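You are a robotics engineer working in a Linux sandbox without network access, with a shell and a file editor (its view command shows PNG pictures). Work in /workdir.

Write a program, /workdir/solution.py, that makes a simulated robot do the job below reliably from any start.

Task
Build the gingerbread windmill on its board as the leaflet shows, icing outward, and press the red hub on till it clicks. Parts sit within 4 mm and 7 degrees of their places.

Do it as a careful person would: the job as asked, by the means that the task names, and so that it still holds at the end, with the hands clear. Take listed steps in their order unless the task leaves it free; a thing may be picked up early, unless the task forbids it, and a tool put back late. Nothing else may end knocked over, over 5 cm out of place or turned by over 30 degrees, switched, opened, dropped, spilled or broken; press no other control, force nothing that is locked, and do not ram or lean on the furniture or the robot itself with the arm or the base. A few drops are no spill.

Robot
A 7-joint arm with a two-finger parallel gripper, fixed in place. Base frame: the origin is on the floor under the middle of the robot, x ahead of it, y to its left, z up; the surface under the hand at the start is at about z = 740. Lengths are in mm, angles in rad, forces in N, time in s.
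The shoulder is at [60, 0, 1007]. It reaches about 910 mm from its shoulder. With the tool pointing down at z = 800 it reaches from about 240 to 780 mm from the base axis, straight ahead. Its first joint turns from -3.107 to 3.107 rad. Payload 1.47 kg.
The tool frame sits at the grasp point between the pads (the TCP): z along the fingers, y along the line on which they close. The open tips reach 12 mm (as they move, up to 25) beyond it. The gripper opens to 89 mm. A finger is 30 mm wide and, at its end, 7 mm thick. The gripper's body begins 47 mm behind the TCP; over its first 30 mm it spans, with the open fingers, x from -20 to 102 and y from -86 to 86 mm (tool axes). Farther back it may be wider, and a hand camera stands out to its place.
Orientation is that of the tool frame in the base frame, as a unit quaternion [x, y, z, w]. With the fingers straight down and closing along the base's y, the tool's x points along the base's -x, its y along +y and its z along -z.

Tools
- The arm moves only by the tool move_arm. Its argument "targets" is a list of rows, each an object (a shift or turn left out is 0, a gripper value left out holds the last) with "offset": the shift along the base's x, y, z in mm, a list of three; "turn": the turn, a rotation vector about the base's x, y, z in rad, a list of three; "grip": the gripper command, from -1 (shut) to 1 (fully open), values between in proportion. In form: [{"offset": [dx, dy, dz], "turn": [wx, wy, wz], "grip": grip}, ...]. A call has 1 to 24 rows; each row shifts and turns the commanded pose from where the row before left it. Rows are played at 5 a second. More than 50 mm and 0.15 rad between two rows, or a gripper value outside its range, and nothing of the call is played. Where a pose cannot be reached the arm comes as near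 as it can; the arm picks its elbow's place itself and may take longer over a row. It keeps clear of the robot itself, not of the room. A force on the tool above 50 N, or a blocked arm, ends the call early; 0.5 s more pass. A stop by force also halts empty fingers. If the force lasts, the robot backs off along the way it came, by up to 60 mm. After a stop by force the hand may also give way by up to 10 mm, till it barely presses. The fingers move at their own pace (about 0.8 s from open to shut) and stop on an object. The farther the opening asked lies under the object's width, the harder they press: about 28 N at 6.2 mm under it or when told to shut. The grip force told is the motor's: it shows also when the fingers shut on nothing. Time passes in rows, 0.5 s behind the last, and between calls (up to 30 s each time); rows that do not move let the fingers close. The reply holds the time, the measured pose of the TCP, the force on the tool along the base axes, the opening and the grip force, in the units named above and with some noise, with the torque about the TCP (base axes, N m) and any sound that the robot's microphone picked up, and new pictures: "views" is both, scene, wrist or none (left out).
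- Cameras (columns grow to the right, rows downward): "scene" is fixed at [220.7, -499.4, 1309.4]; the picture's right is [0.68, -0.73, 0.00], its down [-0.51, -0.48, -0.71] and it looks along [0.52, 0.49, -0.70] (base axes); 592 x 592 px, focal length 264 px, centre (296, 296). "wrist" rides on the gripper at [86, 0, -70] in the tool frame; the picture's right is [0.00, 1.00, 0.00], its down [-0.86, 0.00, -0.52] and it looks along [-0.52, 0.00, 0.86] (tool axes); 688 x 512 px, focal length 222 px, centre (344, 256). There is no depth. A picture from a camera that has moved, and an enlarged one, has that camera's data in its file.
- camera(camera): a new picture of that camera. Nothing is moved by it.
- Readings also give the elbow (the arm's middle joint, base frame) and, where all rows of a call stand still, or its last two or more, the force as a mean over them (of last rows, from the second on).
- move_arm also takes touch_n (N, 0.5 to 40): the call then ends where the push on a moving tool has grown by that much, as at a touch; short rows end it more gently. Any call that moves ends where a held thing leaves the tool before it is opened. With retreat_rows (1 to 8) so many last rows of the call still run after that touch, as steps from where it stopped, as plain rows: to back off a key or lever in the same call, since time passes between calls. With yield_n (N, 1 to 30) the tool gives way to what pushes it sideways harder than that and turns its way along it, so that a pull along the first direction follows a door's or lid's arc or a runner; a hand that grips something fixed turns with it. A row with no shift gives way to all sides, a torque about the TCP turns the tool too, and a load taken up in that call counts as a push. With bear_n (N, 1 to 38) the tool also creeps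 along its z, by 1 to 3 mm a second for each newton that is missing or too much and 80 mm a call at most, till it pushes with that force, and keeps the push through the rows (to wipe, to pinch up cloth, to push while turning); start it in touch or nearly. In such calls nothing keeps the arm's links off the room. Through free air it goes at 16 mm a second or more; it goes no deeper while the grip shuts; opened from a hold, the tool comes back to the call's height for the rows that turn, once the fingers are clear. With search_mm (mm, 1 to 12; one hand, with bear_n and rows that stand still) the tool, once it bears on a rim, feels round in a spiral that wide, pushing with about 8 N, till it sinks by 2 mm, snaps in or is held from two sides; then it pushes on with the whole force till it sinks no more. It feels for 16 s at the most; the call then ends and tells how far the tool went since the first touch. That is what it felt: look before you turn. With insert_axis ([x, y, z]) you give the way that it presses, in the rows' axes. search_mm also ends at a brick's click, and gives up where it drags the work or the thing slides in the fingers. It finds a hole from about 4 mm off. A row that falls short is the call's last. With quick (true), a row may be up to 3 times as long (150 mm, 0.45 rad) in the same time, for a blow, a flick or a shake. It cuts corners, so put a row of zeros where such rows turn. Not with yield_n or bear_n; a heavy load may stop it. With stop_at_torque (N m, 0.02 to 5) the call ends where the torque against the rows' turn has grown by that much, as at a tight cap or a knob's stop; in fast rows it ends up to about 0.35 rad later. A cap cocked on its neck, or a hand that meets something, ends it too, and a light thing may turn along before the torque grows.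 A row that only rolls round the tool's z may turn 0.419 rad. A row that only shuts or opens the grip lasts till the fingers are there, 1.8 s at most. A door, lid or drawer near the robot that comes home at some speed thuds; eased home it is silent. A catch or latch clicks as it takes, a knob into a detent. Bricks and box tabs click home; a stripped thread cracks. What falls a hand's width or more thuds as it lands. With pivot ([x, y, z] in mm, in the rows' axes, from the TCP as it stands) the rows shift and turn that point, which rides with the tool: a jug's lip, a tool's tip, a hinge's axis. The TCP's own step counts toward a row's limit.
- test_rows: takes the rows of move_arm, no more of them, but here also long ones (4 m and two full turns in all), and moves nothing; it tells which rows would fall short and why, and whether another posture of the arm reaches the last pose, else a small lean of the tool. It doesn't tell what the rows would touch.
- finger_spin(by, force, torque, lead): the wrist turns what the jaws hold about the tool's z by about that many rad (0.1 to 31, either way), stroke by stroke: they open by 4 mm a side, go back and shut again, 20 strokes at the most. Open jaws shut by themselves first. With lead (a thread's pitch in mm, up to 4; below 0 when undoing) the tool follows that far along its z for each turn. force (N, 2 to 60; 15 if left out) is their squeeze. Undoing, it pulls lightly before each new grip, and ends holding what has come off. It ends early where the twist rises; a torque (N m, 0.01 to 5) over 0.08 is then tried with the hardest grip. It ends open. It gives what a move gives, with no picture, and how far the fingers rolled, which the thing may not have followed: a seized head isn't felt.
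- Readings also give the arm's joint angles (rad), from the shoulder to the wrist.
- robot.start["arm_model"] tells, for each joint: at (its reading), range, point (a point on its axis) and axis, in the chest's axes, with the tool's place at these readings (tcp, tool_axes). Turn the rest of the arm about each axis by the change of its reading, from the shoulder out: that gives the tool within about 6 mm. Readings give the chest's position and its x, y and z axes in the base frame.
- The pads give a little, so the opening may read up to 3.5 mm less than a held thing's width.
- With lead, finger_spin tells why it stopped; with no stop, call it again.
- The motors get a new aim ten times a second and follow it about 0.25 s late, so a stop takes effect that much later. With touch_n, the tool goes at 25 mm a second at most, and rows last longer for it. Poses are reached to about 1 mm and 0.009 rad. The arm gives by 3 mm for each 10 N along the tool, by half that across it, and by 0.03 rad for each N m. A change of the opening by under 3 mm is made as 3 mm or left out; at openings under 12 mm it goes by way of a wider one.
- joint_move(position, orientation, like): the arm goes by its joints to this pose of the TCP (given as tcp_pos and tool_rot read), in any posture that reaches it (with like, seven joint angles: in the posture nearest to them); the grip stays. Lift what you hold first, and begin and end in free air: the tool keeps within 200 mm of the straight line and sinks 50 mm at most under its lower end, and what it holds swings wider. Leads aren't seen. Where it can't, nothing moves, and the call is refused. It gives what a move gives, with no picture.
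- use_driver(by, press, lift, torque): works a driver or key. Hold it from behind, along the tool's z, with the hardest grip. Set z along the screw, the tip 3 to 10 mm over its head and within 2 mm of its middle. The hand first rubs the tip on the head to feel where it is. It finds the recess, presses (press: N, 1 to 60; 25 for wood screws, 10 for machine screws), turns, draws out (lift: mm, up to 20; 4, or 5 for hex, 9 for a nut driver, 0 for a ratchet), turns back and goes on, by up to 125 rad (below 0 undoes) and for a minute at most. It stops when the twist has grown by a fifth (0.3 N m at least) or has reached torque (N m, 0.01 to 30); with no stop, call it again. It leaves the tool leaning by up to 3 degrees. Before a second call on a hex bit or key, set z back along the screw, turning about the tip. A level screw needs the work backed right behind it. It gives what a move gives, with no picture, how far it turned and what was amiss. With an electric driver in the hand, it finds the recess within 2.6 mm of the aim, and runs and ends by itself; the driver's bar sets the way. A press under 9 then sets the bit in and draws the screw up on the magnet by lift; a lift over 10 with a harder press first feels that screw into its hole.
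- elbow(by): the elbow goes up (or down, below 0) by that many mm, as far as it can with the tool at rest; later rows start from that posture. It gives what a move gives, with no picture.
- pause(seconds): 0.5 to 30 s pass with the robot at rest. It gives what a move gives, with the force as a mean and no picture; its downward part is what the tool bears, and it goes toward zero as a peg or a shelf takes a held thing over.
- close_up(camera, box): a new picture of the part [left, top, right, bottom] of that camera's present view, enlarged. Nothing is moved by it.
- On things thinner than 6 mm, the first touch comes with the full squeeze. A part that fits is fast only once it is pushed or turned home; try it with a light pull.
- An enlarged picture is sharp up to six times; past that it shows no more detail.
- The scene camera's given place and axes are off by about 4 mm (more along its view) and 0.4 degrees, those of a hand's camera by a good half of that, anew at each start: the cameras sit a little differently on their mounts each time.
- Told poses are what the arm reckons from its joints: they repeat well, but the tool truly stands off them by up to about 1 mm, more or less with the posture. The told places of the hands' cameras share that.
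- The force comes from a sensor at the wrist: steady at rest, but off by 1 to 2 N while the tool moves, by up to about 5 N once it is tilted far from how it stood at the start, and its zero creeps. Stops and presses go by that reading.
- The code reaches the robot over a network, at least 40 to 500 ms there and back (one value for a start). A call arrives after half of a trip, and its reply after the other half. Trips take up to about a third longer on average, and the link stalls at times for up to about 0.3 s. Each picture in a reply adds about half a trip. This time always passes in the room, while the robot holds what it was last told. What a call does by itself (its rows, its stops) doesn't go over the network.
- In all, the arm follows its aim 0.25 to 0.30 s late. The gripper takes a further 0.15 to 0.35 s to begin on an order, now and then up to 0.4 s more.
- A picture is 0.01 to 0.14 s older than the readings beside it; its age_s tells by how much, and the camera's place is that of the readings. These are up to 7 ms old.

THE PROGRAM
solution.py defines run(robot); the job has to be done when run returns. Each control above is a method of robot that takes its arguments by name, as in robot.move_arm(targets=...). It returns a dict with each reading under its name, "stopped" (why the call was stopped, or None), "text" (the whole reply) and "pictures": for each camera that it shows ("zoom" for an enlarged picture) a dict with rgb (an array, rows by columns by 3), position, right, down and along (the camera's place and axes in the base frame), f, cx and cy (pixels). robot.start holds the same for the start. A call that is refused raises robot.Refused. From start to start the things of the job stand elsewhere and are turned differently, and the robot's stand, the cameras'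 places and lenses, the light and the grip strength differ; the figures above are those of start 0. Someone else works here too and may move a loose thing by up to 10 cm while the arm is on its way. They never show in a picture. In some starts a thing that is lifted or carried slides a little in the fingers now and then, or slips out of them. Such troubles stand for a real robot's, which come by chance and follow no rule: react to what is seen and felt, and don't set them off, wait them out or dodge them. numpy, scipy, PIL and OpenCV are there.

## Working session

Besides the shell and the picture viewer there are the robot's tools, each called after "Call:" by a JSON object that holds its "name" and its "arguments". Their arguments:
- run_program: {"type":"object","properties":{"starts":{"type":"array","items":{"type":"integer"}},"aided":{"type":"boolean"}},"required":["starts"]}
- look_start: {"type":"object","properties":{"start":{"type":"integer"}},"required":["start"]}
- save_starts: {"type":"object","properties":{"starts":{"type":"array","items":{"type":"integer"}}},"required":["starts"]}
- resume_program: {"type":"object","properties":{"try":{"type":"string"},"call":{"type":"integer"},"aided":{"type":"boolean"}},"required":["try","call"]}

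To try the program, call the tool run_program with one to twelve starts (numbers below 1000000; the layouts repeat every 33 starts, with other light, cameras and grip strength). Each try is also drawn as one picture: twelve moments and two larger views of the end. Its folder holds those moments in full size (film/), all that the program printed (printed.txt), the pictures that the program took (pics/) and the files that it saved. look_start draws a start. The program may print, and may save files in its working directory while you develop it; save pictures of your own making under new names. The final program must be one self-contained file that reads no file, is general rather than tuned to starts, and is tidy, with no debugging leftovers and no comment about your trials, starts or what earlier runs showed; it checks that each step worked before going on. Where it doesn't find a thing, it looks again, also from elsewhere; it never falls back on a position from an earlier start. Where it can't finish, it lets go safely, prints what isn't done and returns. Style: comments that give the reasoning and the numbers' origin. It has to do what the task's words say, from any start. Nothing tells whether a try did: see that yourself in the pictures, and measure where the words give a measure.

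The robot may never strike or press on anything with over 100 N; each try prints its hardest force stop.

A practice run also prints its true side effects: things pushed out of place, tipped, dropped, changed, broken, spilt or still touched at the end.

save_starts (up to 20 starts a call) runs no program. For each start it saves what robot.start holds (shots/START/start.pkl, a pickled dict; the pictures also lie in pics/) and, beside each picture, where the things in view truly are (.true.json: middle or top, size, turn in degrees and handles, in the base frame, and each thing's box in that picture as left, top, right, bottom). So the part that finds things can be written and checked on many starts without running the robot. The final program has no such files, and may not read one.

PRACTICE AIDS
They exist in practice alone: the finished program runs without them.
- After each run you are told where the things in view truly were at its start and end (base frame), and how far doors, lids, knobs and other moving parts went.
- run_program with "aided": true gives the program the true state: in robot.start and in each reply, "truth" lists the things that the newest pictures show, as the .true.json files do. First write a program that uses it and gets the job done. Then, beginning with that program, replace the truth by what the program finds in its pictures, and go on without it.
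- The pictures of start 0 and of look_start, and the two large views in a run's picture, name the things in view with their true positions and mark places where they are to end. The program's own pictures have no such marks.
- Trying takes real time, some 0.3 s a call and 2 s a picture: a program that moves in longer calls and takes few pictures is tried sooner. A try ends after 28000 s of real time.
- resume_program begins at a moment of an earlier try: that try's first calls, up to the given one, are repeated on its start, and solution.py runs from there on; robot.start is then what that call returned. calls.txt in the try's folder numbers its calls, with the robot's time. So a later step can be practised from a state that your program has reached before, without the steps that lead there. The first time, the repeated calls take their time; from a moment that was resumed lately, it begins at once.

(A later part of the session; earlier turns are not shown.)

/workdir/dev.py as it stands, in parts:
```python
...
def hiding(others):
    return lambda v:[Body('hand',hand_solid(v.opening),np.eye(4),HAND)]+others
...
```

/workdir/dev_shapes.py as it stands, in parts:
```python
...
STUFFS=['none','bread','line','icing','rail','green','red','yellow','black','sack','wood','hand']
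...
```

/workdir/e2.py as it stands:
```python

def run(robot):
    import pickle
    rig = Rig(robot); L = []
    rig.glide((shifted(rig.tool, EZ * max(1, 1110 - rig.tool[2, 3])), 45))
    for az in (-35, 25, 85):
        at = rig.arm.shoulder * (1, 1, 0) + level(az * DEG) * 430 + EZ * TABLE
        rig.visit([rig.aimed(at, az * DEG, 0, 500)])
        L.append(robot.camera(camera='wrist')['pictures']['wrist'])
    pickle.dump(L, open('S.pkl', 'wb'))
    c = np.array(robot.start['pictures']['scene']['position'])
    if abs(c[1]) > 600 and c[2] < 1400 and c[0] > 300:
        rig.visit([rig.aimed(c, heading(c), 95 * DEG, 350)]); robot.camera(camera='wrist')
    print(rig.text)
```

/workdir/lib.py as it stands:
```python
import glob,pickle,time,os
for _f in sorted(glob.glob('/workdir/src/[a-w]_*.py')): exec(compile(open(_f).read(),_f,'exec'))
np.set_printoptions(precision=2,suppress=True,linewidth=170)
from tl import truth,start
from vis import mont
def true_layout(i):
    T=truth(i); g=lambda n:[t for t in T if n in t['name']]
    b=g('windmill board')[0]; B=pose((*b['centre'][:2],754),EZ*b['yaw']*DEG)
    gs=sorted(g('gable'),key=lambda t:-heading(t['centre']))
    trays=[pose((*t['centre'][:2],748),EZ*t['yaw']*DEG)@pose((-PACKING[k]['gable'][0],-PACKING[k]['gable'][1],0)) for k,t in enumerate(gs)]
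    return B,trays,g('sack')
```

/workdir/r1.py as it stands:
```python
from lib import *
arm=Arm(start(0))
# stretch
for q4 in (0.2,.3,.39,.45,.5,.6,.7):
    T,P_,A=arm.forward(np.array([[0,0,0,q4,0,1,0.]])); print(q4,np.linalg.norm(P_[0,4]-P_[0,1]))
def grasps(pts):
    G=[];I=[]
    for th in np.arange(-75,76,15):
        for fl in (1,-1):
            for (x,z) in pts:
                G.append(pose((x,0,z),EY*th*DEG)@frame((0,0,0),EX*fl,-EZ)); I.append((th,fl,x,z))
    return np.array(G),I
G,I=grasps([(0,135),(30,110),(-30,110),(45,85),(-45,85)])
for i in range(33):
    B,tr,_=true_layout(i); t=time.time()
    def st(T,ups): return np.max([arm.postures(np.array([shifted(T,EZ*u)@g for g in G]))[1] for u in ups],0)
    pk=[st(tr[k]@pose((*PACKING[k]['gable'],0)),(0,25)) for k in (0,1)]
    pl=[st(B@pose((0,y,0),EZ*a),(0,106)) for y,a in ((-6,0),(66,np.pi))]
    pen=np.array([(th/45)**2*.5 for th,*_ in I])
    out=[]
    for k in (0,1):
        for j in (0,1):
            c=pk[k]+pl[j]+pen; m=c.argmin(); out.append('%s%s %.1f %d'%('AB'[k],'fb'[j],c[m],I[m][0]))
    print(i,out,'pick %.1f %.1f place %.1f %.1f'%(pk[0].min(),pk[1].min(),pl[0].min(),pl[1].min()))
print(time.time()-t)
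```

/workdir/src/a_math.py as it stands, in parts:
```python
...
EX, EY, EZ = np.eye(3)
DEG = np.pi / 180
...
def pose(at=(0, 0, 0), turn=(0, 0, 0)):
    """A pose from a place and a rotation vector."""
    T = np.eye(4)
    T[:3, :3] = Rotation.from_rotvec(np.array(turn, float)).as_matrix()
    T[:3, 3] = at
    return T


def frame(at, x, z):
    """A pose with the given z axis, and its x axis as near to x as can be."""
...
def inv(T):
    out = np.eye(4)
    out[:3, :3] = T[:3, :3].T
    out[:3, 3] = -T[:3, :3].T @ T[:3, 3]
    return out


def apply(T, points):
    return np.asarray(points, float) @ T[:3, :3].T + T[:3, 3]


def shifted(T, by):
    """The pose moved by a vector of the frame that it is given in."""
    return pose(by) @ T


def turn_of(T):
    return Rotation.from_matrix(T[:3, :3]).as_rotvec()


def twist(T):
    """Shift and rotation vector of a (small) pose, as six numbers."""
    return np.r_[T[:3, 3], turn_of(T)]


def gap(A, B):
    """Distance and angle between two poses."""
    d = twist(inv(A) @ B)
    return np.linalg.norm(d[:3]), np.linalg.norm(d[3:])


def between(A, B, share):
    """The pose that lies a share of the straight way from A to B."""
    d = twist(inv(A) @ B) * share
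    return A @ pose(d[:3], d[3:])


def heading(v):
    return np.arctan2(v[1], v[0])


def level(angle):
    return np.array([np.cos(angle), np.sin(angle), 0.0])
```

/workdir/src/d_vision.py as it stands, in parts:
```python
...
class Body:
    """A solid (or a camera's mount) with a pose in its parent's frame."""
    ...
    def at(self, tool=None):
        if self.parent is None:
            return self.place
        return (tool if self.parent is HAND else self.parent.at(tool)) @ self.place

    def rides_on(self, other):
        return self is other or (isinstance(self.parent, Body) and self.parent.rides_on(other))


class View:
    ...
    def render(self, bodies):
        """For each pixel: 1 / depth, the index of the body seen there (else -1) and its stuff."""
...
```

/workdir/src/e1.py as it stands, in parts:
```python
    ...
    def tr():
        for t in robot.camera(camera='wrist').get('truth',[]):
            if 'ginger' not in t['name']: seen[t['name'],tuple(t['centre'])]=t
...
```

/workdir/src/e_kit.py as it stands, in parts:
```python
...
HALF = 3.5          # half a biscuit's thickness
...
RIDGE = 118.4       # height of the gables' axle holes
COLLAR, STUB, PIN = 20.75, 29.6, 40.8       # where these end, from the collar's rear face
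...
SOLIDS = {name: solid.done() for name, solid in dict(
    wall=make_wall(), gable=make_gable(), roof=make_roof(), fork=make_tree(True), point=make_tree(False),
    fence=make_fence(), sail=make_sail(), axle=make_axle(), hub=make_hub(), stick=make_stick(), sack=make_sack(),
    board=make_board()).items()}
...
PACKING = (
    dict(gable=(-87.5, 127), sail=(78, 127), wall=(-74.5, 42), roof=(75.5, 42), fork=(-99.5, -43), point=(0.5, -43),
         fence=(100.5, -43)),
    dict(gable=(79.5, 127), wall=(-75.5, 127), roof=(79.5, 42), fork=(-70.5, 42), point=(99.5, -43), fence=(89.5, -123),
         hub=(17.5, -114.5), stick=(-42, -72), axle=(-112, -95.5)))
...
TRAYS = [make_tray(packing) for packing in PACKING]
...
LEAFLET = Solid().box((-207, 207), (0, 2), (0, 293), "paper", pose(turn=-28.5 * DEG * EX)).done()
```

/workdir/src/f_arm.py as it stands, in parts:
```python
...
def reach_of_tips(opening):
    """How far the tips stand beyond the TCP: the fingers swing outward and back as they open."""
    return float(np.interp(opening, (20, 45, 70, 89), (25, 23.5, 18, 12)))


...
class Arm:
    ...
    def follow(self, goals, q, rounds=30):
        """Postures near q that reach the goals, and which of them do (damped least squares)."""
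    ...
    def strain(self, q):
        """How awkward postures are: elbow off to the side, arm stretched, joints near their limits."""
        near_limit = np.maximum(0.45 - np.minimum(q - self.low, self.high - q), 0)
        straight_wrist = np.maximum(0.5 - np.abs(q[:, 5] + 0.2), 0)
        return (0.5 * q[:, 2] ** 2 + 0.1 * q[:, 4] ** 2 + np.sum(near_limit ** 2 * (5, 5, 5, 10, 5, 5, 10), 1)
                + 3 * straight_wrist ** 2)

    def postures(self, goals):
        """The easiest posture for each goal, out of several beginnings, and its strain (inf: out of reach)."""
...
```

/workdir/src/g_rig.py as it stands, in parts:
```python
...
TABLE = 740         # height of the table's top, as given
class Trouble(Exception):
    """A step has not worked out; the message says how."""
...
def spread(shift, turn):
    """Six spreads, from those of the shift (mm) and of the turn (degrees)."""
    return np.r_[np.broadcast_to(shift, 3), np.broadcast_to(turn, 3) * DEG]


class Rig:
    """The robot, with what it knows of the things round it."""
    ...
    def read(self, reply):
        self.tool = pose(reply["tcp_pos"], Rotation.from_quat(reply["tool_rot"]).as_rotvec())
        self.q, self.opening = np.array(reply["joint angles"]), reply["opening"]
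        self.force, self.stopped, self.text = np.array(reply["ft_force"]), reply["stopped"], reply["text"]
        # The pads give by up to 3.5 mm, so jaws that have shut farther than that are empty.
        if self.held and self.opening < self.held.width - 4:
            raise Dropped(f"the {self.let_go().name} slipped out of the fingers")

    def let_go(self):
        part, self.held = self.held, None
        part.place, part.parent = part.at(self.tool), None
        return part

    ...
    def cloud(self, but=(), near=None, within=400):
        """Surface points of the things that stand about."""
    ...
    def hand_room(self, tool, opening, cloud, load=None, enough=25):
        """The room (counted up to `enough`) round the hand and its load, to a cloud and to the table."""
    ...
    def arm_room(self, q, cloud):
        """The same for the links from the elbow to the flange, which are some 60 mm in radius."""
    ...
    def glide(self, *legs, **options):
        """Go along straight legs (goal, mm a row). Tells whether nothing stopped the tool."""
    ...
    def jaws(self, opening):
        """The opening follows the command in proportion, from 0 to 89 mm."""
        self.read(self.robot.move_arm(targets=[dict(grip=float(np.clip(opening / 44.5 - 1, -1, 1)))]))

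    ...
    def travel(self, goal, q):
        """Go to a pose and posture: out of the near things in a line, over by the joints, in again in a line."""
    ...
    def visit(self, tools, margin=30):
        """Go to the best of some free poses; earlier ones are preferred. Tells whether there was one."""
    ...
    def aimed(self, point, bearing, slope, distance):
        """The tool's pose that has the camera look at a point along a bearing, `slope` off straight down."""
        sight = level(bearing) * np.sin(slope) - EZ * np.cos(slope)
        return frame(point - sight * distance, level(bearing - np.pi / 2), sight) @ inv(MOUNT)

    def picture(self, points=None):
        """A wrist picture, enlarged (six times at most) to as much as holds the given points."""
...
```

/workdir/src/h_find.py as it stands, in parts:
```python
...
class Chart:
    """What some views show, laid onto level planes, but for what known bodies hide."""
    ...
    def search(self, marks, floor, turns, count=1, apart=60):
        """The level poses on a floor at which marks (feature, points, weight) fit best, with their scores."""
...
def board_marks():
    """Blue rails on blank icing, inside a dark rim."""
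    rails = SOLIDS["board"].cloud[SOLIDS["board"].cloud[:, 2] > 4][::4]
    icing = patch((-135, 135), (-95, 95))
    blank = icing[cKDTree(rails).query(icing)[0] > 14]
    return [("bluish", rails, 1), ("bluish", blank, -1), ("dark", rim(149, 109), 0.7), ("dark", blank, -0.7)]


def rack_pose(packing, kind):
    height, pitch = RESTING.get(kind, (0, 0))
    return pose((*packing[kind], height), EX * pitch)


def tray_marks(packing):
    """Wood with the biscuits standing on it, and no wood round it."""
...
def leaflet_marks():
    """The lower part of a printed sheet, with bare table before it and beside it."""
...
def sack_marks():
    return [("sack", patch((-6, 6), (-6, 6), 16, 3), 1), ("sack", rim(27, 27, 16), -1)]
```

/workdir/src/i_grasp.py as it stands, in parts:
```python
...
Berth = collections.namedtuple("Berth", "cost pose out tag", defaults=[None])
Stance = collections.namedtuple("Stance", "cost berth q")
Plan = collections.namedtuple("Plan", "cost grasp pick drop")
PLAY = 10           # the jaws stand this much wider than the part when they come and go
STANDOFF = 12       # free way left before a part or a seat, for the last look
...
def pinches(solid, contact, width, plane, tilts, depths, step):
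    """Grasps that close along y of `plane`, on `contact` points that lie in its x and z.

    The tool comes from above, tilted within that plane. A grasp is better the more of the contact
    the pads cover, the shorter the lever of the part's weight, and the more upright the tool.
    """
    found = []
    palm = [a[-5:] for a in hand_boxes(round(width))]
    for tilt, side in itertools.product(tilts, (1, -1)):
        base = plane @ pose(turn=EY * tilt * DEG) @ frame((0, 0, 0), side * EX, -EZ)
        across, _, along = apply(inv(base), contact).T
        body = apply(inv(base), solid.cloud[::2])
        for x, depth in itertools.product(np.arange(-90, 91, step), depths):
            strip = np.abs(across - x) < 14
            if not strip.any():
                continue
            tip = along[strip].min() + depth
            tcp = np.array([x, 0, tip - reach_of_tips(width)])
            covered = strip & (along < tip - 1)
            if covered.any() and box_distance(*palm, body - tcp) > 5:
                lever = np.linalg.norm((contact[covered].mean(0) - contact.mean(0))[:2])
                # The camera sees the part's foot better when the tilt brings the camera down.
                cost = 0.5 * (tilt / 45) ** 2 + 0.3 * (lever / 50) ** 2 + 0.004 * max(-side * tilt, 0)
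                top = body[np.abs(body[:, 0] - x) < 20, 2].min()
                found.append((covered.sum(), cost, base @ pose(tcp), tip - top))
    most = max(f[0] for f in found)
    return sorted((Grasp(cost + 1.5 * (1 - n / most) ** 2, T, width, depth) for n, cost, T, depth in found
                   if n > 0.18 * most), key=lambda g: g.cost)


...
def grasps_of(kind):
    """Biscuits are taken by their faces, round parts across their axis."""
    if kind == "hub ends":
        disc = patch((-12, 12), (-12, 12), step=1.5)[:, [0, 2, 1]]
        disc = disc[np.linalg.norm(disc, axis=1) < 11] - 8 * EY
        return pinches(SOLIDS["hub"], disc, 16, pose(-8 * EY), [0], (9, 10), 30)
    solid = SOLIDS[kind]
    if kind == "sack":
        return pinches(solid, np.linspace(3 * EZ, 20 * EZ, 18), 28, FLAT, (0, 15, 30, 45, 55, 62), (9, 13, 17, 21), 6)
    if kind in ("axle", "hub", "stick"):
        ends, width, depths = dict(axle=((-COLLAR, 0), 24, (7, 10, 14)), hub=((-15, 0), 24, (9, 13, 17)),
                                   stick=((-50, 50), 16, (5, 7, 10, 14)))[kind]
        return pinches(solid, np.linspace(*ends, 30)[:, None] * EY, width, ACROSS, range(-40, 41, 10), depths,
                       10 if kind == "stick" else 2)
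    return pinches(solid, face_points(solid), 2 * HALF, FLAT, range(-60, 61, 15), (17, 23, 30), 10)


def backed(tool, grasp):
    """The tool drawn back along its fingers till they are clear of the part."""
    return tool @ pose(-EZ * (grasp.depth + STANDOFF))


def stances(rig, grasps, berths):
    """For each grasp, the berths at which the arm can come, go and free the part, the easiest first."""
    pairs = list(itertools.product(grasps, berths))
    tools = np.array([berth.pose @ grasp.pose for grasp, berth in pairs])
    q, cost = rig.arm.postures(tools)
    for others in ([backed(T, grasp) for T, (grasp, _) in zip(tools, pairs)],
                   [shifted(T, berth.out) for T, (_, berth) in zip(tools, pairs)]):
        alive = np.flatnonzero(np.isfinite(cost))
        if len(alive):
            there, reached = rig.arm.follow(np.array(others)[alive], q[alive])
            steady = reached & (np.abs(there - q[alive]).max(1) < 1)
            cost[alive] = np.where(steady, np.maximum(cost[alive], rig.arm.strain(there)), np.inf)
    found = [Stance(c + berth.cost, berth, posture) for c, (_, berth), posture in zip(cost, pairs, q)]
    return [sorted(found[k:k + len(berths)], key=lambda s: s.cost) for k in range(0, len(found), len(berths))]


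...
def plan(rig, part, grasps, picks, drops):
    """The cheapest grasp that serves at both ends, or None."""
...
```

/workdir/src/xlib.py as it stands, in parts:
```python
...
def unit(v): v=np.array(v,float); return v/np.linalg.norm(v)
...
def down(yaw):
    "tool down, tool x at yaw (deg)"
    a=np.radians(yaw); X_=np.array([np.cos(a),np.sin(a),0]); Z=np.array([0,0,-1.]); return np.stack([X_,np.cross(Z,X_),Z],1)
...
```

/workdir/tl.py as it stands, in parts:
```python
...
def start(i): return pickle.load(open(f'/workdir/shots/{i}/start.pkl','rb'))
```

View /workdir/v/a.png

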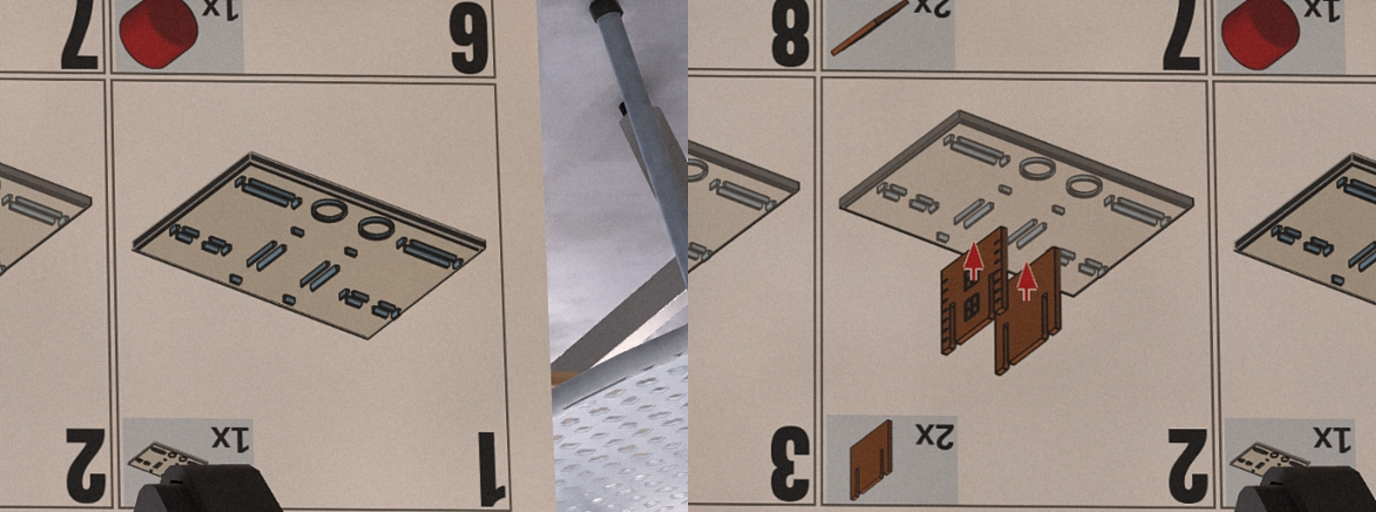

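```bash
cd /workdir && mkdir -p old && mv src/e1.py src/xlib.py dev.py dev_shapes.py m?.py t2.py t3.py r1.py e2.py old/ 
cat > src/j_survey.py <<'EOF'

# -------------------------------------------------------- surveying the table

BOARD_TOP, TRAY_TOP = TABLE + 14, TABLE + 8


class Survey:
    """Finds the board, the trays with their parts, the leaflet and the sacks."""

    def __init__(self, rig):
        self.rig, self.views = rig, []
        self.board, self.leaflet, self.trays, self.parts = None, None, [], []

    def sweep(self, bearings, radius):
        """Look straight down from 500 mm, which is above all that stands on the table."""
        rig = self.rig
        for bearing in np.array(bearings) * DEG:
            spot = rig.arm.shoulder * (1, 1, 0) + level(bearing) * radius + EZ * TABLE
            if rig.visit([rig.aimed(spot, bearing, 0, 500)]):
                self.views.append(rig.picture())

    def begin(self):
        rig = self.rig
        rig.jaws(89)
        rig.glide((shifted(rig.tool, EZ * max(1, TABLE + 370 - rig.tool[2, 3])), 45))
        for bearings, radius in (((-35, 25, 85), 400), ((115, 55, -5, -65), 480), ((-50, 10, 70), 330)):
            self.sweep(bearings, radius)
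            rig.things = []
            if self.find_board() and self.find_trays() and self.find_leaflet():
                break
        if not self.trays:
            raise Trouble("the board and the two trays were not found")
        self.parts += self.find_sacks(2)
        self.calibrate()

    def chart(self, cell):
        return Chart(self.views, self.rig.hiding, self.board.at()[:3, 3], 750, cell)

    def find_board(self):
        """Its icing also tells the colour of the light."""
        rig = self.rig
        chart = Chart(self.views, rig.hiding, rig.arm.shoulder, 900, 6)
        for _, place in chart.search(board_marks(), BOARD_TOP, 120, 2):
            board = Body("board", SOLIDS["board"], place)
            icing = [view.rgb[view.render([board] + rig.hiding(view))[2] == STUFFS.index("icing")] for view in self.views]
            cast = np.float32(np.median(np.vstack(icing), 0) / 185)
            rig.white = rig.white * cast
            for view in self.views:
                view.rgb /= cast
            if rig.fit(self.views, [board], {board: spread((5, 5, 1), (0, 0, 2))}).support[board] > 0.4:
                self.board = board
                rig.things.append(board)
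                return True
        return False

    def find_trays(self):
        """The two trays look much alike, so they are told apart as a pair."""
        rig, chart = self.rig, self.chart(8)
        found = [chart.search(tray_marks(packing), TRAY_TOP, 72, 2, 250) for packing in PACKING]
        pair = max((p for p in itertools.product(*found) if gap(p[0][1], p[1][1])[0] > 250),
                   key=lambda p: p[0][0] + p[1][0])
        if min(score for score, _ in pair) < 0.9:
            return False
        self.trays, self.parts = [], []
        for solid, packing, (_, place) in zip(TRAYS, PACKING, pair):
            tray = Body("tray", solid, place)
            self.trays.append(tray)
            self.parts += [Body(kind, SOLIDS[kind], rack_pose(packing, kind), tray) for kind in packing]
        rig.things += self.trays + self.parts
        self.fit_trays(spread((6, 6, 1), (0, 0, 2.5)))
        return True

    def fit_trays(self, doubt):
        for tray in self.trays:
            self.rig.fit(self.views, [thing for thing in self.rig.things if thing.rides_on(tray)], {tray: doubt})

    def find_leaflet(self):
        rig, found = self.rig, []
        for score, place in self.chart(8).search(leaflet_marks(), TRAY_TOP, 72, 3, 150):
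            if gap(place, self.board.at())[0] < 450:
                leaflet = Body("leaflet", LEAFLET, place)
                fit = rig.fit(self.views, [leaflet], {leaflet: spread((15, 10, 1), (0, 0, 3))})
                if fit.support[leaflet] > 0.45:
                    found.append((score + fit.support[leaflet] * min(1, fit.length[leaflet] / 400), leaflet))
        if found:
            self.leaflet = max(found, key=lambda f: f[0])[1]
            rig.things.append(self.leaflet)
        return bool(found)

    def find_sacks(self, count):
        rig = self.rig
        chart = Chart(self.views, lambda view: [t for t in rig.hiding(view) if t not in self.trays],
                      self.board.at()[:3, 3], 750, 4)
        sacks = [Body("sack", SOLIDS["sack"], shifted(place, -4 * EZ))
                 for score, place in chart.search(sack_marks(), TABLE + 4, 1, count, 30) if score > 0.5]
        rig.things += sacks
        return sacks

    def calibrate(self):
        """The camera's true place on the hand: the bare board must lie still when seen from all sides."""
        rig, board, views = self.rig, self.board, []
        middle = board.at()[:3, 3]
        ahead = heading(middle - rig.arm.shoulder)
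        for turn, slope in ((0, 5), (80, 35), (180, 30), (-80, 35), (0, 45)):
            if rig.visit([rig.aimed(middle, ahead + (turn + aside) * DEG, slope * DEG, distance)
                          for distance in (210, 260, 320) for aside in (0, 25, -25)]):
                views.append(rig.picture())
        fit = rig.fit(views, [board], {board: spread((4, 4, 1.5), (0.1, 0.1, 1)), rig.mount: spread(2.5, 0.25)}, passes=4)
        if len(views) < 3 or fit.support[board] < 0.5:
            raise Trouble("the board was not seen well enough to set up the camera")
        self.fit_trays(spread((3, 3, 0.5), (0, 0, 1)))
EOF
cat > src/k_seats.py <<'EOF'

# ------------------------------------------------------- what the leaflet shows

# pose: of the part on the board; out: the shift that frees it; anchors: the parts that it goes onto.
Seat = collections.namedtuple("Seat", "name kind pose out anchors")


def pair_of(kind, make, out, anchors=()):
    """The seats of a left and a right part; `make` gives the pose for the side's sign along the board's x."""
    return [Seat(f"{side} {kind}", kind, make(sign), out, [a.replace("*", side) for a in anchors])
            for side, sign in (("left", -1), ("right", 1))]


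def roof_pose(sign):
    """A roof lies on the gables' 45 degree slopes, with its eave in their notches at (56.2, 98.2)."""
    return frame((sign * 56.2, 30, 98.2), sign * EY, (-sign, 0, 1)) @ pose(-HALF * EY)


WALLS, GABLES = ["left wall", "right wall"], ["front gable", "back gable"]
STEPS = [
    pair_of("wall", lambda s: pose((34 * s, 30, 0), EZ * s * np.pi / 2), 7 * EZ),
    [Seat("front gable", "gable", pose((0, -6, 0)), 100 * EZ, WALLS),
     Seat("back gable", "gable", pose((0, 66, 0), EZ * np.pi), 100 * EZ, WALLS)],
    [Seat("axle", "axle", pose((0, -9.5, RIDGE)), -86 * EY, GABLES)],
    [Seat("sail", "sail", pose((0, -9.5 - COLLAR - HALF, RIDGE)), -(PIN - COLLAR) * EY, ["axle"])],
    [Seat("hub", "hub", pose((0, -9.5 - STUB, RIDGE)), -(PIN - STUB) * EY, ["axle"])],
    pair_of("roof", roof_pose, 8 * EZ, GABLES),
    [Seat("stick", "stick", pose((0, 30, 158.3)), 6 * EZ, GABLES)],
    pair_of("fork", lambda s: pose((108 * s, 45, 0)), 7 * EZ),
    pair_of("point", lambda s: pose((108 * s, 45, 0), EZ * np.pi / 2), 72 * EZ, ["* fork"]),
    pair_of("fence", lambda s: pose((103 * s, -75, 0)), 7 * EZ),
    pair_of("sack", lambda s: pose((30 * s, -82, 0)), 5 * EZ)]
SEATS = {seat.name: seat for step in STEPS for seat in step}


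def twins(kind):
    """Turns after which a part looks the same (some of them, where it is round)."""
    flips = [np.eye(4), pose(turn=EZ * np.pi)]
    quarters = [pose(turn=EY * k * np.pi / 2) for k in range(4)]
    rolls = [pose(turn=EY * a * DEG) for a in (0, 20, -20, 40, -40)]
    return dict(fork=flips, point=flips, fence=flips, axle=quarters, hub=rolls,
                sail=[a @ b for a in quarters for b in flips], stick=[a @ b for a in rolls[:3] for b in flips],
                sack=[pose(turn=EZ * a * DEG) for a in range(0, 360, 30)]).get(kind, flips[:1])


def releases(kind):
    """Where, seen from its seat, a part may be let go, and what that costs."""
    if kind == "roof":
        # A finger is under the roof, so it is set into the notches steeper and falls the last bit.
        return [(0.6 * (a / 20) ** 2, pose((0, HALF, 2 * HALF * np.sin(a * DEG)), EX * a * DEG) @ pose(-HALF * EY))
                for a in (4, 10, 15, 20, 25, 30, 36)]
    lifts = (0, 2, 4) if kind in ("stick", "point") else (0,)
    return [(0.08 * lift, pose(EZ * lift) @ twin) for lift in lifts for twin in twins(kind)]


@functools.lru_cache(maxsize=None)
def contacts(name, anchor):
    """The points of an anchor, in its own frame, that a seated part touches or nearly so."""
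    seat, other = SEATS[name], SEATS[anchor]
    part = apply(inv(other.pose) @ seat.pose, SOLIDS[seat.kind].cloud)
    points = SOLIDS[other.kind].cloud
    return points[np.argsort(cKDTree(part).query(points)[0])[:40]]
EOF
cat > src/l_job.py <<'EOF'

# ------------------------------------------------------------------- the job

class Job:
    def __init__(self, robot):
        self.rig = Rig(robot)
        self.survey = Survey(self.rig)
        self.built = {}         # the part in each filled seat

    @property
    def board(self):
        return self.survey.board

    def seat_pose(self, seat):
        """Where a seat is now: the parts have some play, and the seat goes with those that it lies on."""
        if not seat.anchors:
            return self.board.at() @ seat.pose
        drawn = np.vstack([apply(SEATS[a].pose, contacts(seat.name, a)) for a in seat.anchors])
        real = np.vstack([apply(self.built[a].at(), contacts(seat.name, a)) for a in seat.anchors])
        turn = Rotation.align_vectors(real - real.mean(0), drawn - drawn.mean(0))[0]
        return pose(real.mean(0), turn.as_rotvec()) @ shifted(seat.pose, -drawn.mean(0))

    # Choosing what to do

    def picks(self, part):
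        turns = twins(part.name) if part.name in ("hub", "stick", "sack") else [np.eye(4)]
        return [Berth(0, part.at() @ turn, 30 * EZ) for turn in turns]

    def drops(self, seat):
        out = self.board.at()[:3, :3] @ (seat.out + STANDOFF * unit(seat.out))
        return [Berth(cost, self.seat_pose(seat) @ offset, out, offset) for cost, offset in releases(seat.kind)]

    def choose(self, seats):
        """The part, seat and plan to begin with; of two, the first must not be in the second one's way."""
        rig, kind = self.rig, seats[0].kind
        parts = [p for p in self.survey.parts if p.name == kind and p not in self.built.values()]
        options = []
        for part, seat in itertools.product(parts, seats):
            first = plan(rig, part, grasps_of(kind), self.picks(part), self.drops(seat))
            if first is None:
                continue
            cost, was = first.cost, (part.place, part.parent)
            if len(parts) == len(seats) == 2:
                other, other_seat = parts[part is parts[0]], seats[seat is seats[0]]
                part.place, part.parent = self.seat_pose(seat), None
                second = plan(rig, other, grasps_of(kind), self.picks(other), self.drops(other_seat))
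                part.place, part.parent = was
                cost += second.cost if second else 50
            options.append((cost, part, seat, first))
        if not options:
            raise Trouble(f"the arm has no way to bring a {kind} to its place")
        return min(options, key=lambda o: o[0])[1:]

    # Taking a part

    def look_at(self, part, doubt):
        """Fit a standing part in an enlarged picture. Tells whether it was there."""
        rig = self.rig
        view = rig.picture(apply(part.at(), part.solid.corners))
        fit = rig.fit([view], [part], {part: doubt})
        return fit.support[part] > 0.45

    def take(self, part, grasp, stance):
        rig = self.rig
        part.place, part.parent = stance.berth.pose, None
        rig.jaws(grasp.width + PLAY)
        rig.travel(backed(part.at() @ grasp.pose, grasp), stance.q)
        if not self.look_at(part, spread((3, 3, 0.7), (0.5, 0.5, 1.5))):
            raise Trouble(f"the {part.name} is not where it was seen")
        goal = part.at() @ grasp.pose
        rig.glide((goal @ pose(-EZ * (grasp.depth + 3)), 6))
        if not rig.glide((goal @ pose(-EZ * 4), 3), touch_n=4):
            raise Trouble(f"the fingers met something on their way to the {part.name}")
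        rig.glide((goal, 2))
        # The pads centre and square the part; what is left of the miss lies in their plane.
        miss = twist(inv(rig.tool) @ goal) * (1, 0, 1, 0, 1, 0)
        rig.jaws(0)
        if abs(rig.opening - grasp.width + 1) > 2.5:
            raise Trouble(f"the jaws read {rig.opening:.1f} mm on the {part.name}")
        rig.hold.place = pose(EZ * (reach_of_tips(grasp.width) - 8))
        part.place, part.parent = inv(rig.hold.place) @ pose(miss[:3], miss[3:]) @ inv(grasp.pose), rig.hold
        part.width, rig.held = grasp.width, part
        if not rig.glide((shifted(rig.tool, stance.berth.out), 4), touch_n=8):
            raise Trouble(f"the {part.name} does not come out")

    # Setting it down

    def sight(self, seat):
        """One picture shows the held part and its seat, so the arm's own errors drop out."""
        rig, part, board = self.rig, self.rig.held, self.board
        anchors = [self.built[a] for a in seat.anchors]
        view = rig.picture()
        free = {rig.hold: spread((2, 0.3, 2), (0.5, 1.5, 0.5)), board: spread((1.2, 1.2, 0.7), (0.1, 0.1, 0.3))}
        free.update({anchor: spread((0.5, 0.5, 0.3), 0.4) for anchor in anchors})
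        fit = rig.fit([view], [part, board] + list(self.built.values()), free)
        return fit

    def lead(self, goal, tip):
        """The tool's pose, turned as it is, that brings a point of the held part where `goal` has it."""
        rig = self.rig
        return shifted(rig.tool, apply(goal, tip) - apply(rig.held.at(rig.tool), tip))

    def put(self, seat, grasp, stance):
        rig, part, offset = self.rig, self.rig.held, stance.berth.tag
        rig.travel(shifted(stance.berth.pose, stance.berth.out) @ inv(part.at(np.eye(4))), stance.q)
        self.sight(seat)
        goal, depth = self.seat_pose(seat) @ offset, np.linalg.norm(seat.out)
        way = self.seat_pose(seat)[:3, :3] @ seat.pose[:3, :3].T @ unit(seat.out)
        ahead = apply(pose(turn=turn_of(goal)), part.solid.cloud) @ way
        tip = part.solid.cloud[ahead < ahead.min() + 1].mean(0)
        rig.glide((shifted(goal, way * (depth + 6)) @ inv(part.at(np.eye(4))), 3))
        stages = [(depth + 2, 2), (depth - 5, 1)] + [(left, 3) for left in np.arange(depth - 25, 8, -20)] + [(2, 2), (-1, 0.7)]
        for left, pace in stages:
            if not rig.glide((self.lead(shifted(goal, way * left), tip), pace), touch_n=3):
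                break
        left = (apply(part.at(rig.tool), tip) - apply(goal, tip)) @ way
        if left > 2:
            raise Trouble(f"the {seat.name} stops {left:.0f} mm short of its seat")
        rig.let_go()
        rig.jaws(grasp.width + PLAY)
        rig.glide((backed(rig.tool, grasp), 5))
        part.place, part.parent = inv(self.board.at()) @ self.seat_pose(seat), self.board
        self.built[seat.name] = part
        seen = self.look_at(part, spread(1.5, 1.5))

    def build(self, steps=STEPS):
        for step in steps:
            while seats := [seat for seat in step if seat.name not in self.built]:
                part, seat, way = self.choose(seats)
                self.take(part, way.grasp, way.pick)
                self.put(seat, way.grasp, way.drop)
EOF
cat > t2.py <<'EOF'
# offline planning test on true layouts
from lib import *
import sys
class FakeRobot:
    def __init__(s,i): s.start=start(i)
def world(i):
    job=Job(FakeRobot(i)); B,tr,sk=true_layout(i); sv=job.survey
    sv.board=Body('board',SOLIDS['board'],B); sv.trays=[Body('tray',TRAYS[k],tr[k]) for k in (0,1)]
    sv.parts=[Body(n,SOLIDS[n],rack_pose(PACKING[k],n),sv.trays[k]) for k in (0,1) for n in PACKING[k]]
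    sv.parts+=[Body('sack',SOLIDS['sack'],pose((*q['centre'][:2],740))) for q in sk]
    job.rig.things=[sv.board]+sv.trays+sv.parts
    return job
def tilt(T): return np.degrees(np.arccos(-T[2,2]))
if __name__=='__main__':
  for i in map(int,sys.argv[1:]):
    job=world(i)
    for step in STEPS:
        while seats:=[s for s in step if s.name not in job.built]:
            t=time.time()
            try:
                part,seat,w=job.choose(seats)
                print(i,'%-12s cost %.2f (g %.2f p %.2f d %.2f) at'%(seat.name,w.cost,w.grasp.cost,w.pick.cost,w.drop.cost),w.grasp.pose[:3,3],'depth %.0f tilt %.0f %.0f'%(w.grasp.depth,tilt(w.pick.berth.pose@w.grasp.pose),tilt(w.drop.berth.pose@w.grasp.pose)),twist(w.drop.berth.tag)[2:]*[1,57,57,57],'%.1fs'%(time.time()-t))
            except Trouble as e:
                print(i,e,'%.1fs'%(time.time()-t)); seat=seats[0]; part=[p for p in job.survey.parts if p.name==seat.kind and p not in job.built.values()][0]
            part.place,part.parent=seat.pose,job.board; job.built[seat.name]=part
EOF
python3 t2.py 0
```

```text
0 right wall   cost 0.00 (g 0.00 p 0.00 d 0.00) at [ 0.  0. 93.] depth 32 tilt 0 0 [0. 0. 0. 0.] 0.9s
0 left wall    cost 0.00 (g 0.00 p 0.00 d 0.00) at [ 0.  0. 93.] depth 32 tilt 0 0 [0. 0. 0. 0.] 0.0s
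0 front gable  cost 0.12 (g 0.11 p 0.01 d 0.01) at [  7.13   0.   142.53] depth 32 tilt 15 15 [0. 0. 0. 0.] 0.8s
0 back gable   cost 0.07 (g 0.06 p 0.00 d 0.01) at [  0.   0. 143.] depth 32 tilt 0 0 [0. 0. 0. 0.] 0.1s
0 axle         cost 2.80 (g 0.16 p 2.49 d 0.15) at [ -0.   -23.41  17.57] depth 19 tilt 19 10 [0. 0. 0. 0.] 9.0s
0 sail         cost 0.27 (g 0.26 p 0.00 d 0.01) at [28.21  0.   49.28] depth 35 tilt 15 15 [  0.     0.     0.   179.07] 0.5s
0 the arm has no way to bring a hub to its place 24.2s
0 right roof   cost 0.19 (g 0.00 p 0.00 d 0.19) at [ 0.  0. 67.] depth 32 tilt 0 41 [0.24 3.98 0.   0.  ] 3.7s
0 left roof    cost 0.51 (g 0.11 p 0.00 d 0.40) at [ 0.  0. 74.] depth 25 tilt 0 30 [ 0.91 14.92  0.    0.  ] 0.8s
0 stick        cost 0.82 (g 0.02 p 0.01 d 0.80) at [ 0.  0. 20.] depth 10 tilt 0 0 [4. 0. 0. 0.] 13.2s
0 right fork   cost 0.20 (g 0.20 p 0.00 d 0.00) at [ 0.  0. 65.] depth 32 tilt 0 0 [  0.     0.     0.   179.07] 0.4s
0 left fork    cost 0.22 (g 0.20 p 0.00 d 0.02) at [ 0.  0. 65.] depth 32 tilt 0 0 [  0.     0.     0.   179.07] 0.0s
0 left point   cost 1.75 (g 1.01 p 0.00 d 0.74) at [-20.   0.  76.] depth 39 tilt 0 0 [2. 0. 0. 0.] 33.1s
0 right point  cost 1.72 (g 1.01 p 0.00 d 0.71) at [-20.   0.  76.] depth 39 tilt 0 0 [  2.     0.     0.   179.07] 4.6s
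0 right fence  cost 0.49 (g 0.36 p 0.12 d 0.01) at [-1.7   0.   44.98] depth 25 tilt 15 15 [  0.     0.     0.   179.07] 5.9s
0 left fence   cost 0.50 (g 0.36 p 0.12 d 0.01) at [ 1.7   0.   44.98] depth 25 tilt 15 15 [  0.     0.     0.   179.07] 0.8s
0 left sack    cost 0.75 (g 0.52 p 0.03 d 0.20) at [ 0.83  0.   37.44] depth 29 tilt 30 30 [  0.    -0.    -0.   -89.54] 63.8s
0 right sack   cost 0.72 (g 0.52 p 0.00 d 0.20) at [ 0.83  0.   37.44] depth 29 tilt 30 30 [  0.    -0.    -0.   -89.54] 9.1s
```

```bash
cd /workdir && ls src && cat > t3.py <<'EOF'
from t2 import *
import cProfile,pstats
job=world(0)
for step in STEPS[:2]:
    for seat in step:
        part=[p for p in job.survey.parts if p.name==seat.kind and p not in job.built.values()][0]
        part.place,part.parent=seat.pose,job.board; job.built[seat.name]=part
part=[p for p in job.survey.parts if p.name=='axle'][0]
rig=job.rig; cloud=rig.cloud(but=[part]); G=grasps_of('axle'); print(len(G),len(cloud))
S=stances(rig,G[:60],job.picks(part))
for g,s in list(zip(G,S))[:60:3]:
    T=s[0].berth.pose@g.pose
    print('%.2f'%g.cost,g.pose[:3,3],g.pose[:3,0],'strain %.2f'%s[0].cost,s[0].q,'room %.1f %.1f'%(rig.hand_room(T,34,cloud),rig.hand_room(T,24,cloud)))
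print(part.at()[:3,3])
EOF
python3 t3.py
```

```text
a_math.py
b_solid.py
c_tint.py
d_vision.py
e_kit.py
f_arm.py
g_rig.py
h_find.py
i_grasp.py
j_survey.py
k_seats.py
l_job.py
1097 34317
0.00 [ -0.   -12.    17.76] [0. 1. 0.] strain 0.05 [-0.5   0.08  0.    2.65  0.05  0.26 -0.12] room 4.8 4.1
0.00 [ -0.   -10.    17.76] [0. 1. 0.] strain 0.04 [-0.5   0.08  0.    2.65  0.05  0.26 -0.12] room 4.9 4.3
0.00 [-0.   -8.   17.76] [0. 1. 0.] strain 0.03 [-0.5   0.09  0.    2.64  0.05  0.26 -0.12] room 5.8 5.2
0.00 [-0.   -8.   17.76] [-0. -1.  0.] strain inf [-0.1   0.1  -0.38  2.64  0.17  0.27  2.93] room 5.8 5.2
0.00 [ -0.   -10.    17.76] [-0. -1.  0.] strain inf [-0.1   0.09 -0.38  2.64  0.16  0.26  2.93] room 4.9 4.3
0.00 [ -0.   -12.    17.76] [-0. -1.  0.] strain inf [-0.1   0.09 -0.38  2.65  0.16  0.26  2.93] room 4.8 4.1
0.00 [ -0.   -14.    17.76] [0. 1. 0.] strain 0.06 [-0.5   0.08  0.    2.66  0.05  0.25 -0.13] room 4.8 4.1
0.00 [ -0.   -14.    17.76] [-0. -1.  0.] strain inf [-0.09  0.08 -0.39  2.66  0.16  0.26  2.93] room 4.8 4.1
0.01 [-0.   -6.   17.76] [0. 1. 0.] strain 0.03 [-0.5   0.09  0.    2.63  0.04  0.26 -0.12] room 6.2 4.2
0.01 [-0.   -6.   17.76] [-0. -1.  0.] strain inf [-0.09  0.1  -0.39  2.63  0.17  0.27  2.92] room 6.2 4.2
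0.02 [ -0.   -16.    17.76] [0. 1. 0.] strain 0.07 [-0.5   0.07  0.    2.67  0.05  0.25 -0.13] room 4.8 4.1
0.02 [ -0.   -16.    17.76] [-0. -1.  0.] strain inf [-0.08  0.08 -0.4   2.66  0.16  0.25  2.93] room 4.8 4.1
0.02 [ -0.   -11.59  19.65] [-0.   -0.98 -0.17] strain 2.81 [-0.89  0.07  0.4   2.78  0.13 -0.03  2.93] room 6.0 5.6
0.02 [ -0.   -13.56  19.3 ] [-0.   -0.98 -0.17] strain 2.85 [-0.91  0.07  0.42  2.79  0.13 -0.04  2.93] room 4.6 4.1
0.02 [ -0.   -15.53  18.95] [-0.   -0.98 -0.17] strain 2.85 [-0.93  0.07  0.44  2.79  0.14 -0.04  2.93] room 3.8 3.1
0.02 [-0.   -8.73 19.57] [ 0.    0.98 -0.17] strain 0.00 [-0.5   0.14 -0.    2.49 -0.    0.53 -0.08] room 8.7 8.2
0.02 [-0.   -6.76 19.23] [ 0.    0.98 -0.17] strain 0.00 [-0.5   0.14 -0.    2.48 -0.    0.54 -0.08] room 8.7 7.9
0.02 [-0.   -4.79 18.88] [ 0.    0.98 -0.17] strain 0.00 [-0.5   0.15 -0.    2.48 -0.    0.54 -0.08] room 8.5 6.2
0.03 [-0.   -9.6  19.87] [-0.   -0.98 -0.17] strain 2.77 [-0.87  0.07  0.38  2.77  0.13 -0.03  2.93] room 6.1 4.4
0.03 [ -0.   -17.5   18.61] [-0.   -0.98 -0.17] strain 2.81 [-0.94  0.07  0.46  2.8   0.15 -0.05  2.92] room 3.7 3.0
[ 420.63 -195.56  763.  ]
```

```bash
cd /workdir && python3 - <<'EOF'
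s=open('src/i_grasp.py').read()
i=s.index('def stances(rig')
s=s[:i]+'''class End:
    """One end of a carry. Tells how well each grasp serves there, and keeps what it has worked out."""

    def __init__(self, rig, berths, but):
        self.rig, self.berths, self.reachable, self.best = rig, berths, {}, {}
        cloud = rig.cloud(but)
        distance = np.linalg.norm(cloud - berths[0].pose[:3, 3], axis=1)
        self.coarse = cloud[::4]
        self.near = np.vstack([cloud[distance < 130], self.coarse[(distance[::4] >= 130) & (distance[::4] < 400)]])

    def reach(self, grasps):
        """Find the berths at which the arm can come, go and free the part, the easiest first."""
        grasps, arm = [g for g in grasps if id(g) not in self.reachable], self.rig.arm
        pairs = list(itertools.product(grasps, self.berths))
        if not pairs:
            return
        tools = np.array([berth.pose @ grasp.pose for grasp, berth in pairs])
        q, cost = arm.postures(tools)
        for others in ([backed(T, grasp) for T, (grasp, _) in zip(tools, pairs)],
                       [shifted(T, berth.out) for T, (_, berth) in zip(tools, pairs)]):
            alive = np.flatnonzero(np.isfinite(cost))
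            if len(alive):
                there, reached = arm.follow(np.array(others)[alive], q[alive])
                steady = reached & (np.abs(there - q[alive]).max(1) < 1)
                cost[alive] = np.where(steady, np.maximum(cost[alive], arm.strain(there)), np.inf)
        found = [Stance(c + berth.cost, berth, posture) for c, (_, berth), posture in zip(cost, pairs, q)]
        for k, grasp in enumerate(grasps):
            self.reachable[id(grasp)] = sorted(found[k * len(self.berths):][:len(self.berths)], key=lambda s: s.cost)

    def least(self, grasp):
        return self.reachable[id(grasp)][0].cost

    def stance(self, grasp):
        """The cheapest stance once tight places are paid for; it costs infinity if there is none."""
        if id(grasp) not in self.best:
            best = Stance(np.inf, None, None)
            for stance in self.reachable[id(grasp)]:
                if stance.cost >= best.cost:
                    break
                room = self.room(grasp, stance.berth)
                cost = stance.cost + 0.8 * (1 - room / 6) ** 2
                if room >= 0.7 and cost < best.cost and self.rig.arm_room(stance.q[None], self.coarse) > 20:
                    best = stance._replace(cost=cost)
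            self.best[id(grasp)] = best
        return self.best[id(grasp)]

    def room(self, grasp, berth):
        tool, gape, room = berth.pose @ grasp.pose, grasp.width + PLAY, 6
        for T, opening in ([(tool, gape), (tool, grasp.width)]
                           + [(between(tool, backed(tool, grasp), s), gape) for s in (0.5, 1)]
                           + [(shifted(tool, berth.out * s), grasp.width) for s in (0.3, 0.6, 1)]):
            room = self.rig.hand_room(T, opening, self.near, enough=room)
            if room < 0.7:
                break
        return room


def plan(grasps, pick, drop):
    """The cheapest grasp that serves at both ends; the plan costs infinity if there is none."""
    best = Plan(np.inf, None, None, None)
    for first in range(0, len(grasps), 12):
        # Savings of under 0.3 are not worth a longer search.
        batch = [g for g in grasps[first:first + 12] if g.cost < best.cost - 0.3]
        pick.reach(batch)
        drop.reach(batch)
        for grasp in batch:
            if grasp.cost + pick.least(grasp) + drop.least(grasp) < best.cost:
                if grasp.cost + pick.least(grasp) + drop.stance(grasp).cost < best.cost:
                    here, there = pick.stance(grasp), drop.stance(grasp)
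                    best = min(best, Plan(grasp.cost + here.cost + there.cost, grasp, here, there), key=lambda p: p.cost)
    return best
'''
s=s.replace('''                lever = np.linalg.norm((contact[covered].mean(0) - contact.mean(0))[:2])
                # The camera sees the part's foot better when the tilt brings the camera down.
                cost = 0.5 * (tilt / 45) ** 2 + 0.3 * (lever / 50) ** 2 + 0.004 * max(-side * tilt, 0)
''','''                lever = np.linalg.norm((contact[covered].mean(0) - contact.mean(0))[:2])
                off_centre = across[covered].mean() - x
                # The camera sees the part's foot better when the tilt brings the camera down.
                cost = (0.5 * (tilt / 45) ** 2 + 0.3 * (lever / 50) ** 2 + 0.3 * (off_centre / 10) ** 2
                        + 0.004 * max(-side * tilt, 0))
''')
s=s.replace("(0, 15, 30, 45, 55, 62), (9, 13, 17, 21), 6)","(0, 20, 35, 50, 60), (11, 15, 19), 10)")
s=s.replace("stick=((-50, 50), 16, (5, 7, 10, 14)))","stick=((-50, 50), 16, (3.5, 5, 8)))").replace("10 if kind == \"stick\" else 2)","15 if kind == \"stick\" else 3)")
s=s.replace("axle=((-COLLAR, 0), 24, (7, 10, 14)), hub=((-15, 0), 24, (9, 13, 17))","axle=((-COLLAR, 0), 24, (8, 13)), hub=((-15, 0), 24, (9, 14))")
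s=s.replace("range(-60, 61, 15), (17, 23, 30), 10)","range(-60, 61, 15), (14, 19, 24, 30), 10)")
open('src/i_grasp.py','w').write(s)

s=open('src/l_job.py').read()
i=s.index('    def picks(self'); j=s.index('    # Taking a part')
s=s[:i]+'''    def pick_end(self, part):
        turns = twins(part.name) if part.name in ("hub", "stick", "sack") else [np.eye(4)]
        return End(self.rig, [Berth(0, part.at() @ turn, 30 * EZ) for turn in turns], [part])

    def drop_end(self, seat):
        at, out = self.seat_pose(seat), self.board.at()[:3, :3] @ (seat.out + STANDOFF * unit(seat.out))
        return End(self.rig, [Berth(cost, at @ offset, out, offset) for cost, offset in releases(seat.kind)], [])

    def choose(self, seats):
        """The farther seat comes first, since the hand leans in from the robot's side; with it the part that
        leaves an easy second one."""
        seats = sorted(seats, key=lambda seat: -gap(self.seat_pose(seat), pose(self.rig.arm.shoulder))[0])
        kind = seats[0].kind
        parts = [p for p in self.survey.parts if p.name == kind and p not in self.built.values()]
        picks, drops = [self.pick_end(part) for part in parts], [self.drop_end(seat) for seat in seats]
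        options = []
        for k, part in enumerate(parts):
            first = plan(grasps_of(kind), picks[k], drops[0])
            second = plan(grasps_of(kind), picks[1 - k], drops[1]).cost if len(parts) == len(seats) == 2 else 0
            if first.grasp:
                options.append((first.cost + min(second, 50), part, seats[0], first))
        if not options:
            raise Trouble(f"the arm has no way to bring the {seats[0].name} to its place")
        return min(options, key=lambda o: o[0])[1:]

'''+s[j:]
open('src/l_job.py','w').write(s)
EOF
python3 t2.py 0 3
```

```text
0 right wall   cost 0.00 (g 0.00 p 0.00 d 0.00) at [ 0.  0. 93.] depth 32 tilt 0 0 [0. 0. 0. 0.] 0.6s
0 left wall    cost 0.00 (g 0.00 p 0.00 d 0.00) at [ 0.  0. 93.] depth 32 tilt 0 0 [0. 0. 0. 0.] 0.0s
0 front gable  cost 0.12 (g 0.11 p 0.01 d 0.01) at [  7.13   0.   142.53] depth 32 tilt 15 15 [0. 0. 0. 0.] 0.5s
0 back gable   cost 0.07 (g 0.06 p 0.00 d 0.01) at [  0.   0. 143.] depth 32 tilt 0 0 [0. 0. 0. 0.] 0.0s
0 axle         cost 3.42 (g 0.35 p 3.05 d 0.02) at [ -0.   -24.22  16.41] depth 20 tilt 19 10 [0. 0. 0. 0.] 6.3s
0 sail         cost 0.28 (g 0.27 p 0.00 d 0.01) at [28.21  0.   49.28] depth 35 tilt 15 15 [  0.     0.     0.   179.07] 0.7s
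0 the arm has no way to bring the hub to its place 9.4s
0 right roof   cost 0.11 (g 0.00 p 0.00 d 0.11) at [ 0.  0. 67.] depth 32 tilt 0 41 [0.24 3.98 0.   0.  ] 0.5s
0 left roof    cost 0.44 (g 0.06 p 0.00 d 0.38) at [ 0.  0. 73.] depth 26 tilt 0 30 [ 0.91 14.92  0.    0.  ] 0.8s
0 stick        cost 0.50 (g 0.02 p 0.00 d 0.48) at [ 0.   0.  21.5] depth 8 tilt 0 0 [  4.     0.     0.   179.07] 1.9s
0 right fork   cost 0.20 (g 0.20 p 0.00 d 0.00) at [ 0.  0. 65.] depth 32 tilt 0 0 [  0.     0.     0.   179.07] 0.2s
0 left fork    cost 0.22 (g 0.20 p 0.00 d 0.02) at [ 0.  0. 65.] depth 32 tilt 0 0 [  0.     0.     0.   179.07] 0.0s
0 right point  cost 1.46 (g 0.94 p 0.00 d 0.52) at [ 0.  0. 96.] depth 21 tilt 0 0 [  4.     0.     0.   179.07] 6.3s
0 left point   cost 1.46 (g 0.94 p 0.00 d 0.52) at [ 0.  0. 96.] depth 21 tilt 0 0 [4. 0. 0. 0.] 2.7s
0 right fence  cost 0.41 (g 0.31 p 0.09 d 0.01) at [-1.44  0.   44.01] depth 26 tilt 15 15 [  0.     0.     0.   179.07] 0.8s
0 left fence   cost 0.42 (g 0.31 p 0.10 d 0.01) at [ 1.44  0.   44.01] depth 26 tilt 15 15 [  0.     0.     0.   179.07] 0.3s
0 right sack   cost 0.96 (g 0.40 p 0.01 d 0.56) at [ 1.66  0.   33.79] depth 31 tilt 20 20 [  0.     0.     0.   -59.69] 5.1s
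0 left sack    cost 0.96 (g 0.40 p 0.00 d 0.56) at [ 1.66  0.   33.79] depth 31 tilt 20 20 [  0.     0.     0.   -59.69] 2.5s
3 left wall    cost 0.09 (g 0.08 p 0.01 d 0.01) at [ 5.16  0.   96.53] depth 33 tilt 15 15 [0. 0. 0. 0.] 0.1s
3 right wall   cost 0.00 (g 0.00 p 0.00 d 0.00) at [ 0.  0. 93.] depth 32 tilt 0 0 [0. 0. 0. 0.] 0.0s
3 front gable  cost 1.07 (g 0.65 p 0.37 d 0.06) at [ 31.78   0.   135.04] depth 21 tilt 30 30 [0. 0. 0. 0.] 3.5s
3 back gable   cost 0.18 (g 0.17 p 0.01 d 0.00) at [ -7.13   0.   142.53] depth 32 tilt 15 15 [0. 0. 0. 0.] 0.1s
3 axle         cost 0.54 (g 0.15 p 0.19 d 0.20) at [ -0.   -18.    16.76] depth 20 tilt 9 nan [0. 0. 0. 0.] 1.0s
3 sail         cost 0.28 (g 0.27 p 0.01 d 0.00) at [-28.21   0.    49.28] depth 34 tilt 15 15 [  0.     0.     0.   179.07] 0.1s
3 the arm has no way to bring the hub to its place 8.4s
3 left roof    cost 0.26 (g 0.00 p 0.00 d 0.26) at [ 0.  0. 67.] depth 32 tilt 0 35 [0.61 9.95 0.   0.  ] 0.1s
3 right roof   cost 0.41 (g 0.06 p 0.00 d 0.35) at [ 0.  0. 73.] depth 26 tilt 0 30 [ 0.91 14.92  0.    0.  ] 0.3s
3 stick        cost 0.50 (g 0.02 p 0.00 d 0.48) at [ 0.   0.  21.5] depth 8 tilt 0 nan [  4.     0.     0.   179.07] 2.1s
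3 left fork    cost 0.20 (g 0.20 p 0.00 d 0.00) at [ 0.  0. 65.] depth 32 tilt 0 0 [0. 0. 0. 0.] 0.2s
3 right fork   cost 0.42 (g 0.37 p 0.01 d 0.04) at [ 7.22  0.   65.57] depth 32 tilt 15 15 [0. 0. 0. 0.] 0.1s
3 left point   cost 1.46 (g 0.94 p 0.00 d 0.52) at [ 0.  0. 96.] depth 21 tilt 0 0 [4. 0. 0. 0.] 6.4s
3 right point  cost 1.46 (g 0.94 p 0.00 d 0.52) at [ 0.  0. 96.] depth 21 tilt 0 0 [4. 0. 0. 0.] 2.3s
3 the arm has no way to bring the left fence to its place 3.6s
3 right fence  cost 0.42 (g 0.31 p 0.09 d 0.02) at [ 1.44  0.   44.01] depth 26 tilt 15 15 [0. 0. 0. 0.] 0.3s
3 left sack    cost 0.97 (g 0.40 p 0.02 d 0.56) at [ 1.66  0.   33.79] depth 31 tilt 20 20 [   0.     -0.     -0.   -119.38] 10.6s
3 the arm has no way to bring the right sack to its place 4.5s/workdir/t2.py:13: RuntimeWarning: invalid value encountered in arccos
  def tilt(T): return np.degrees(np.arccos(-T[2,2]))
```

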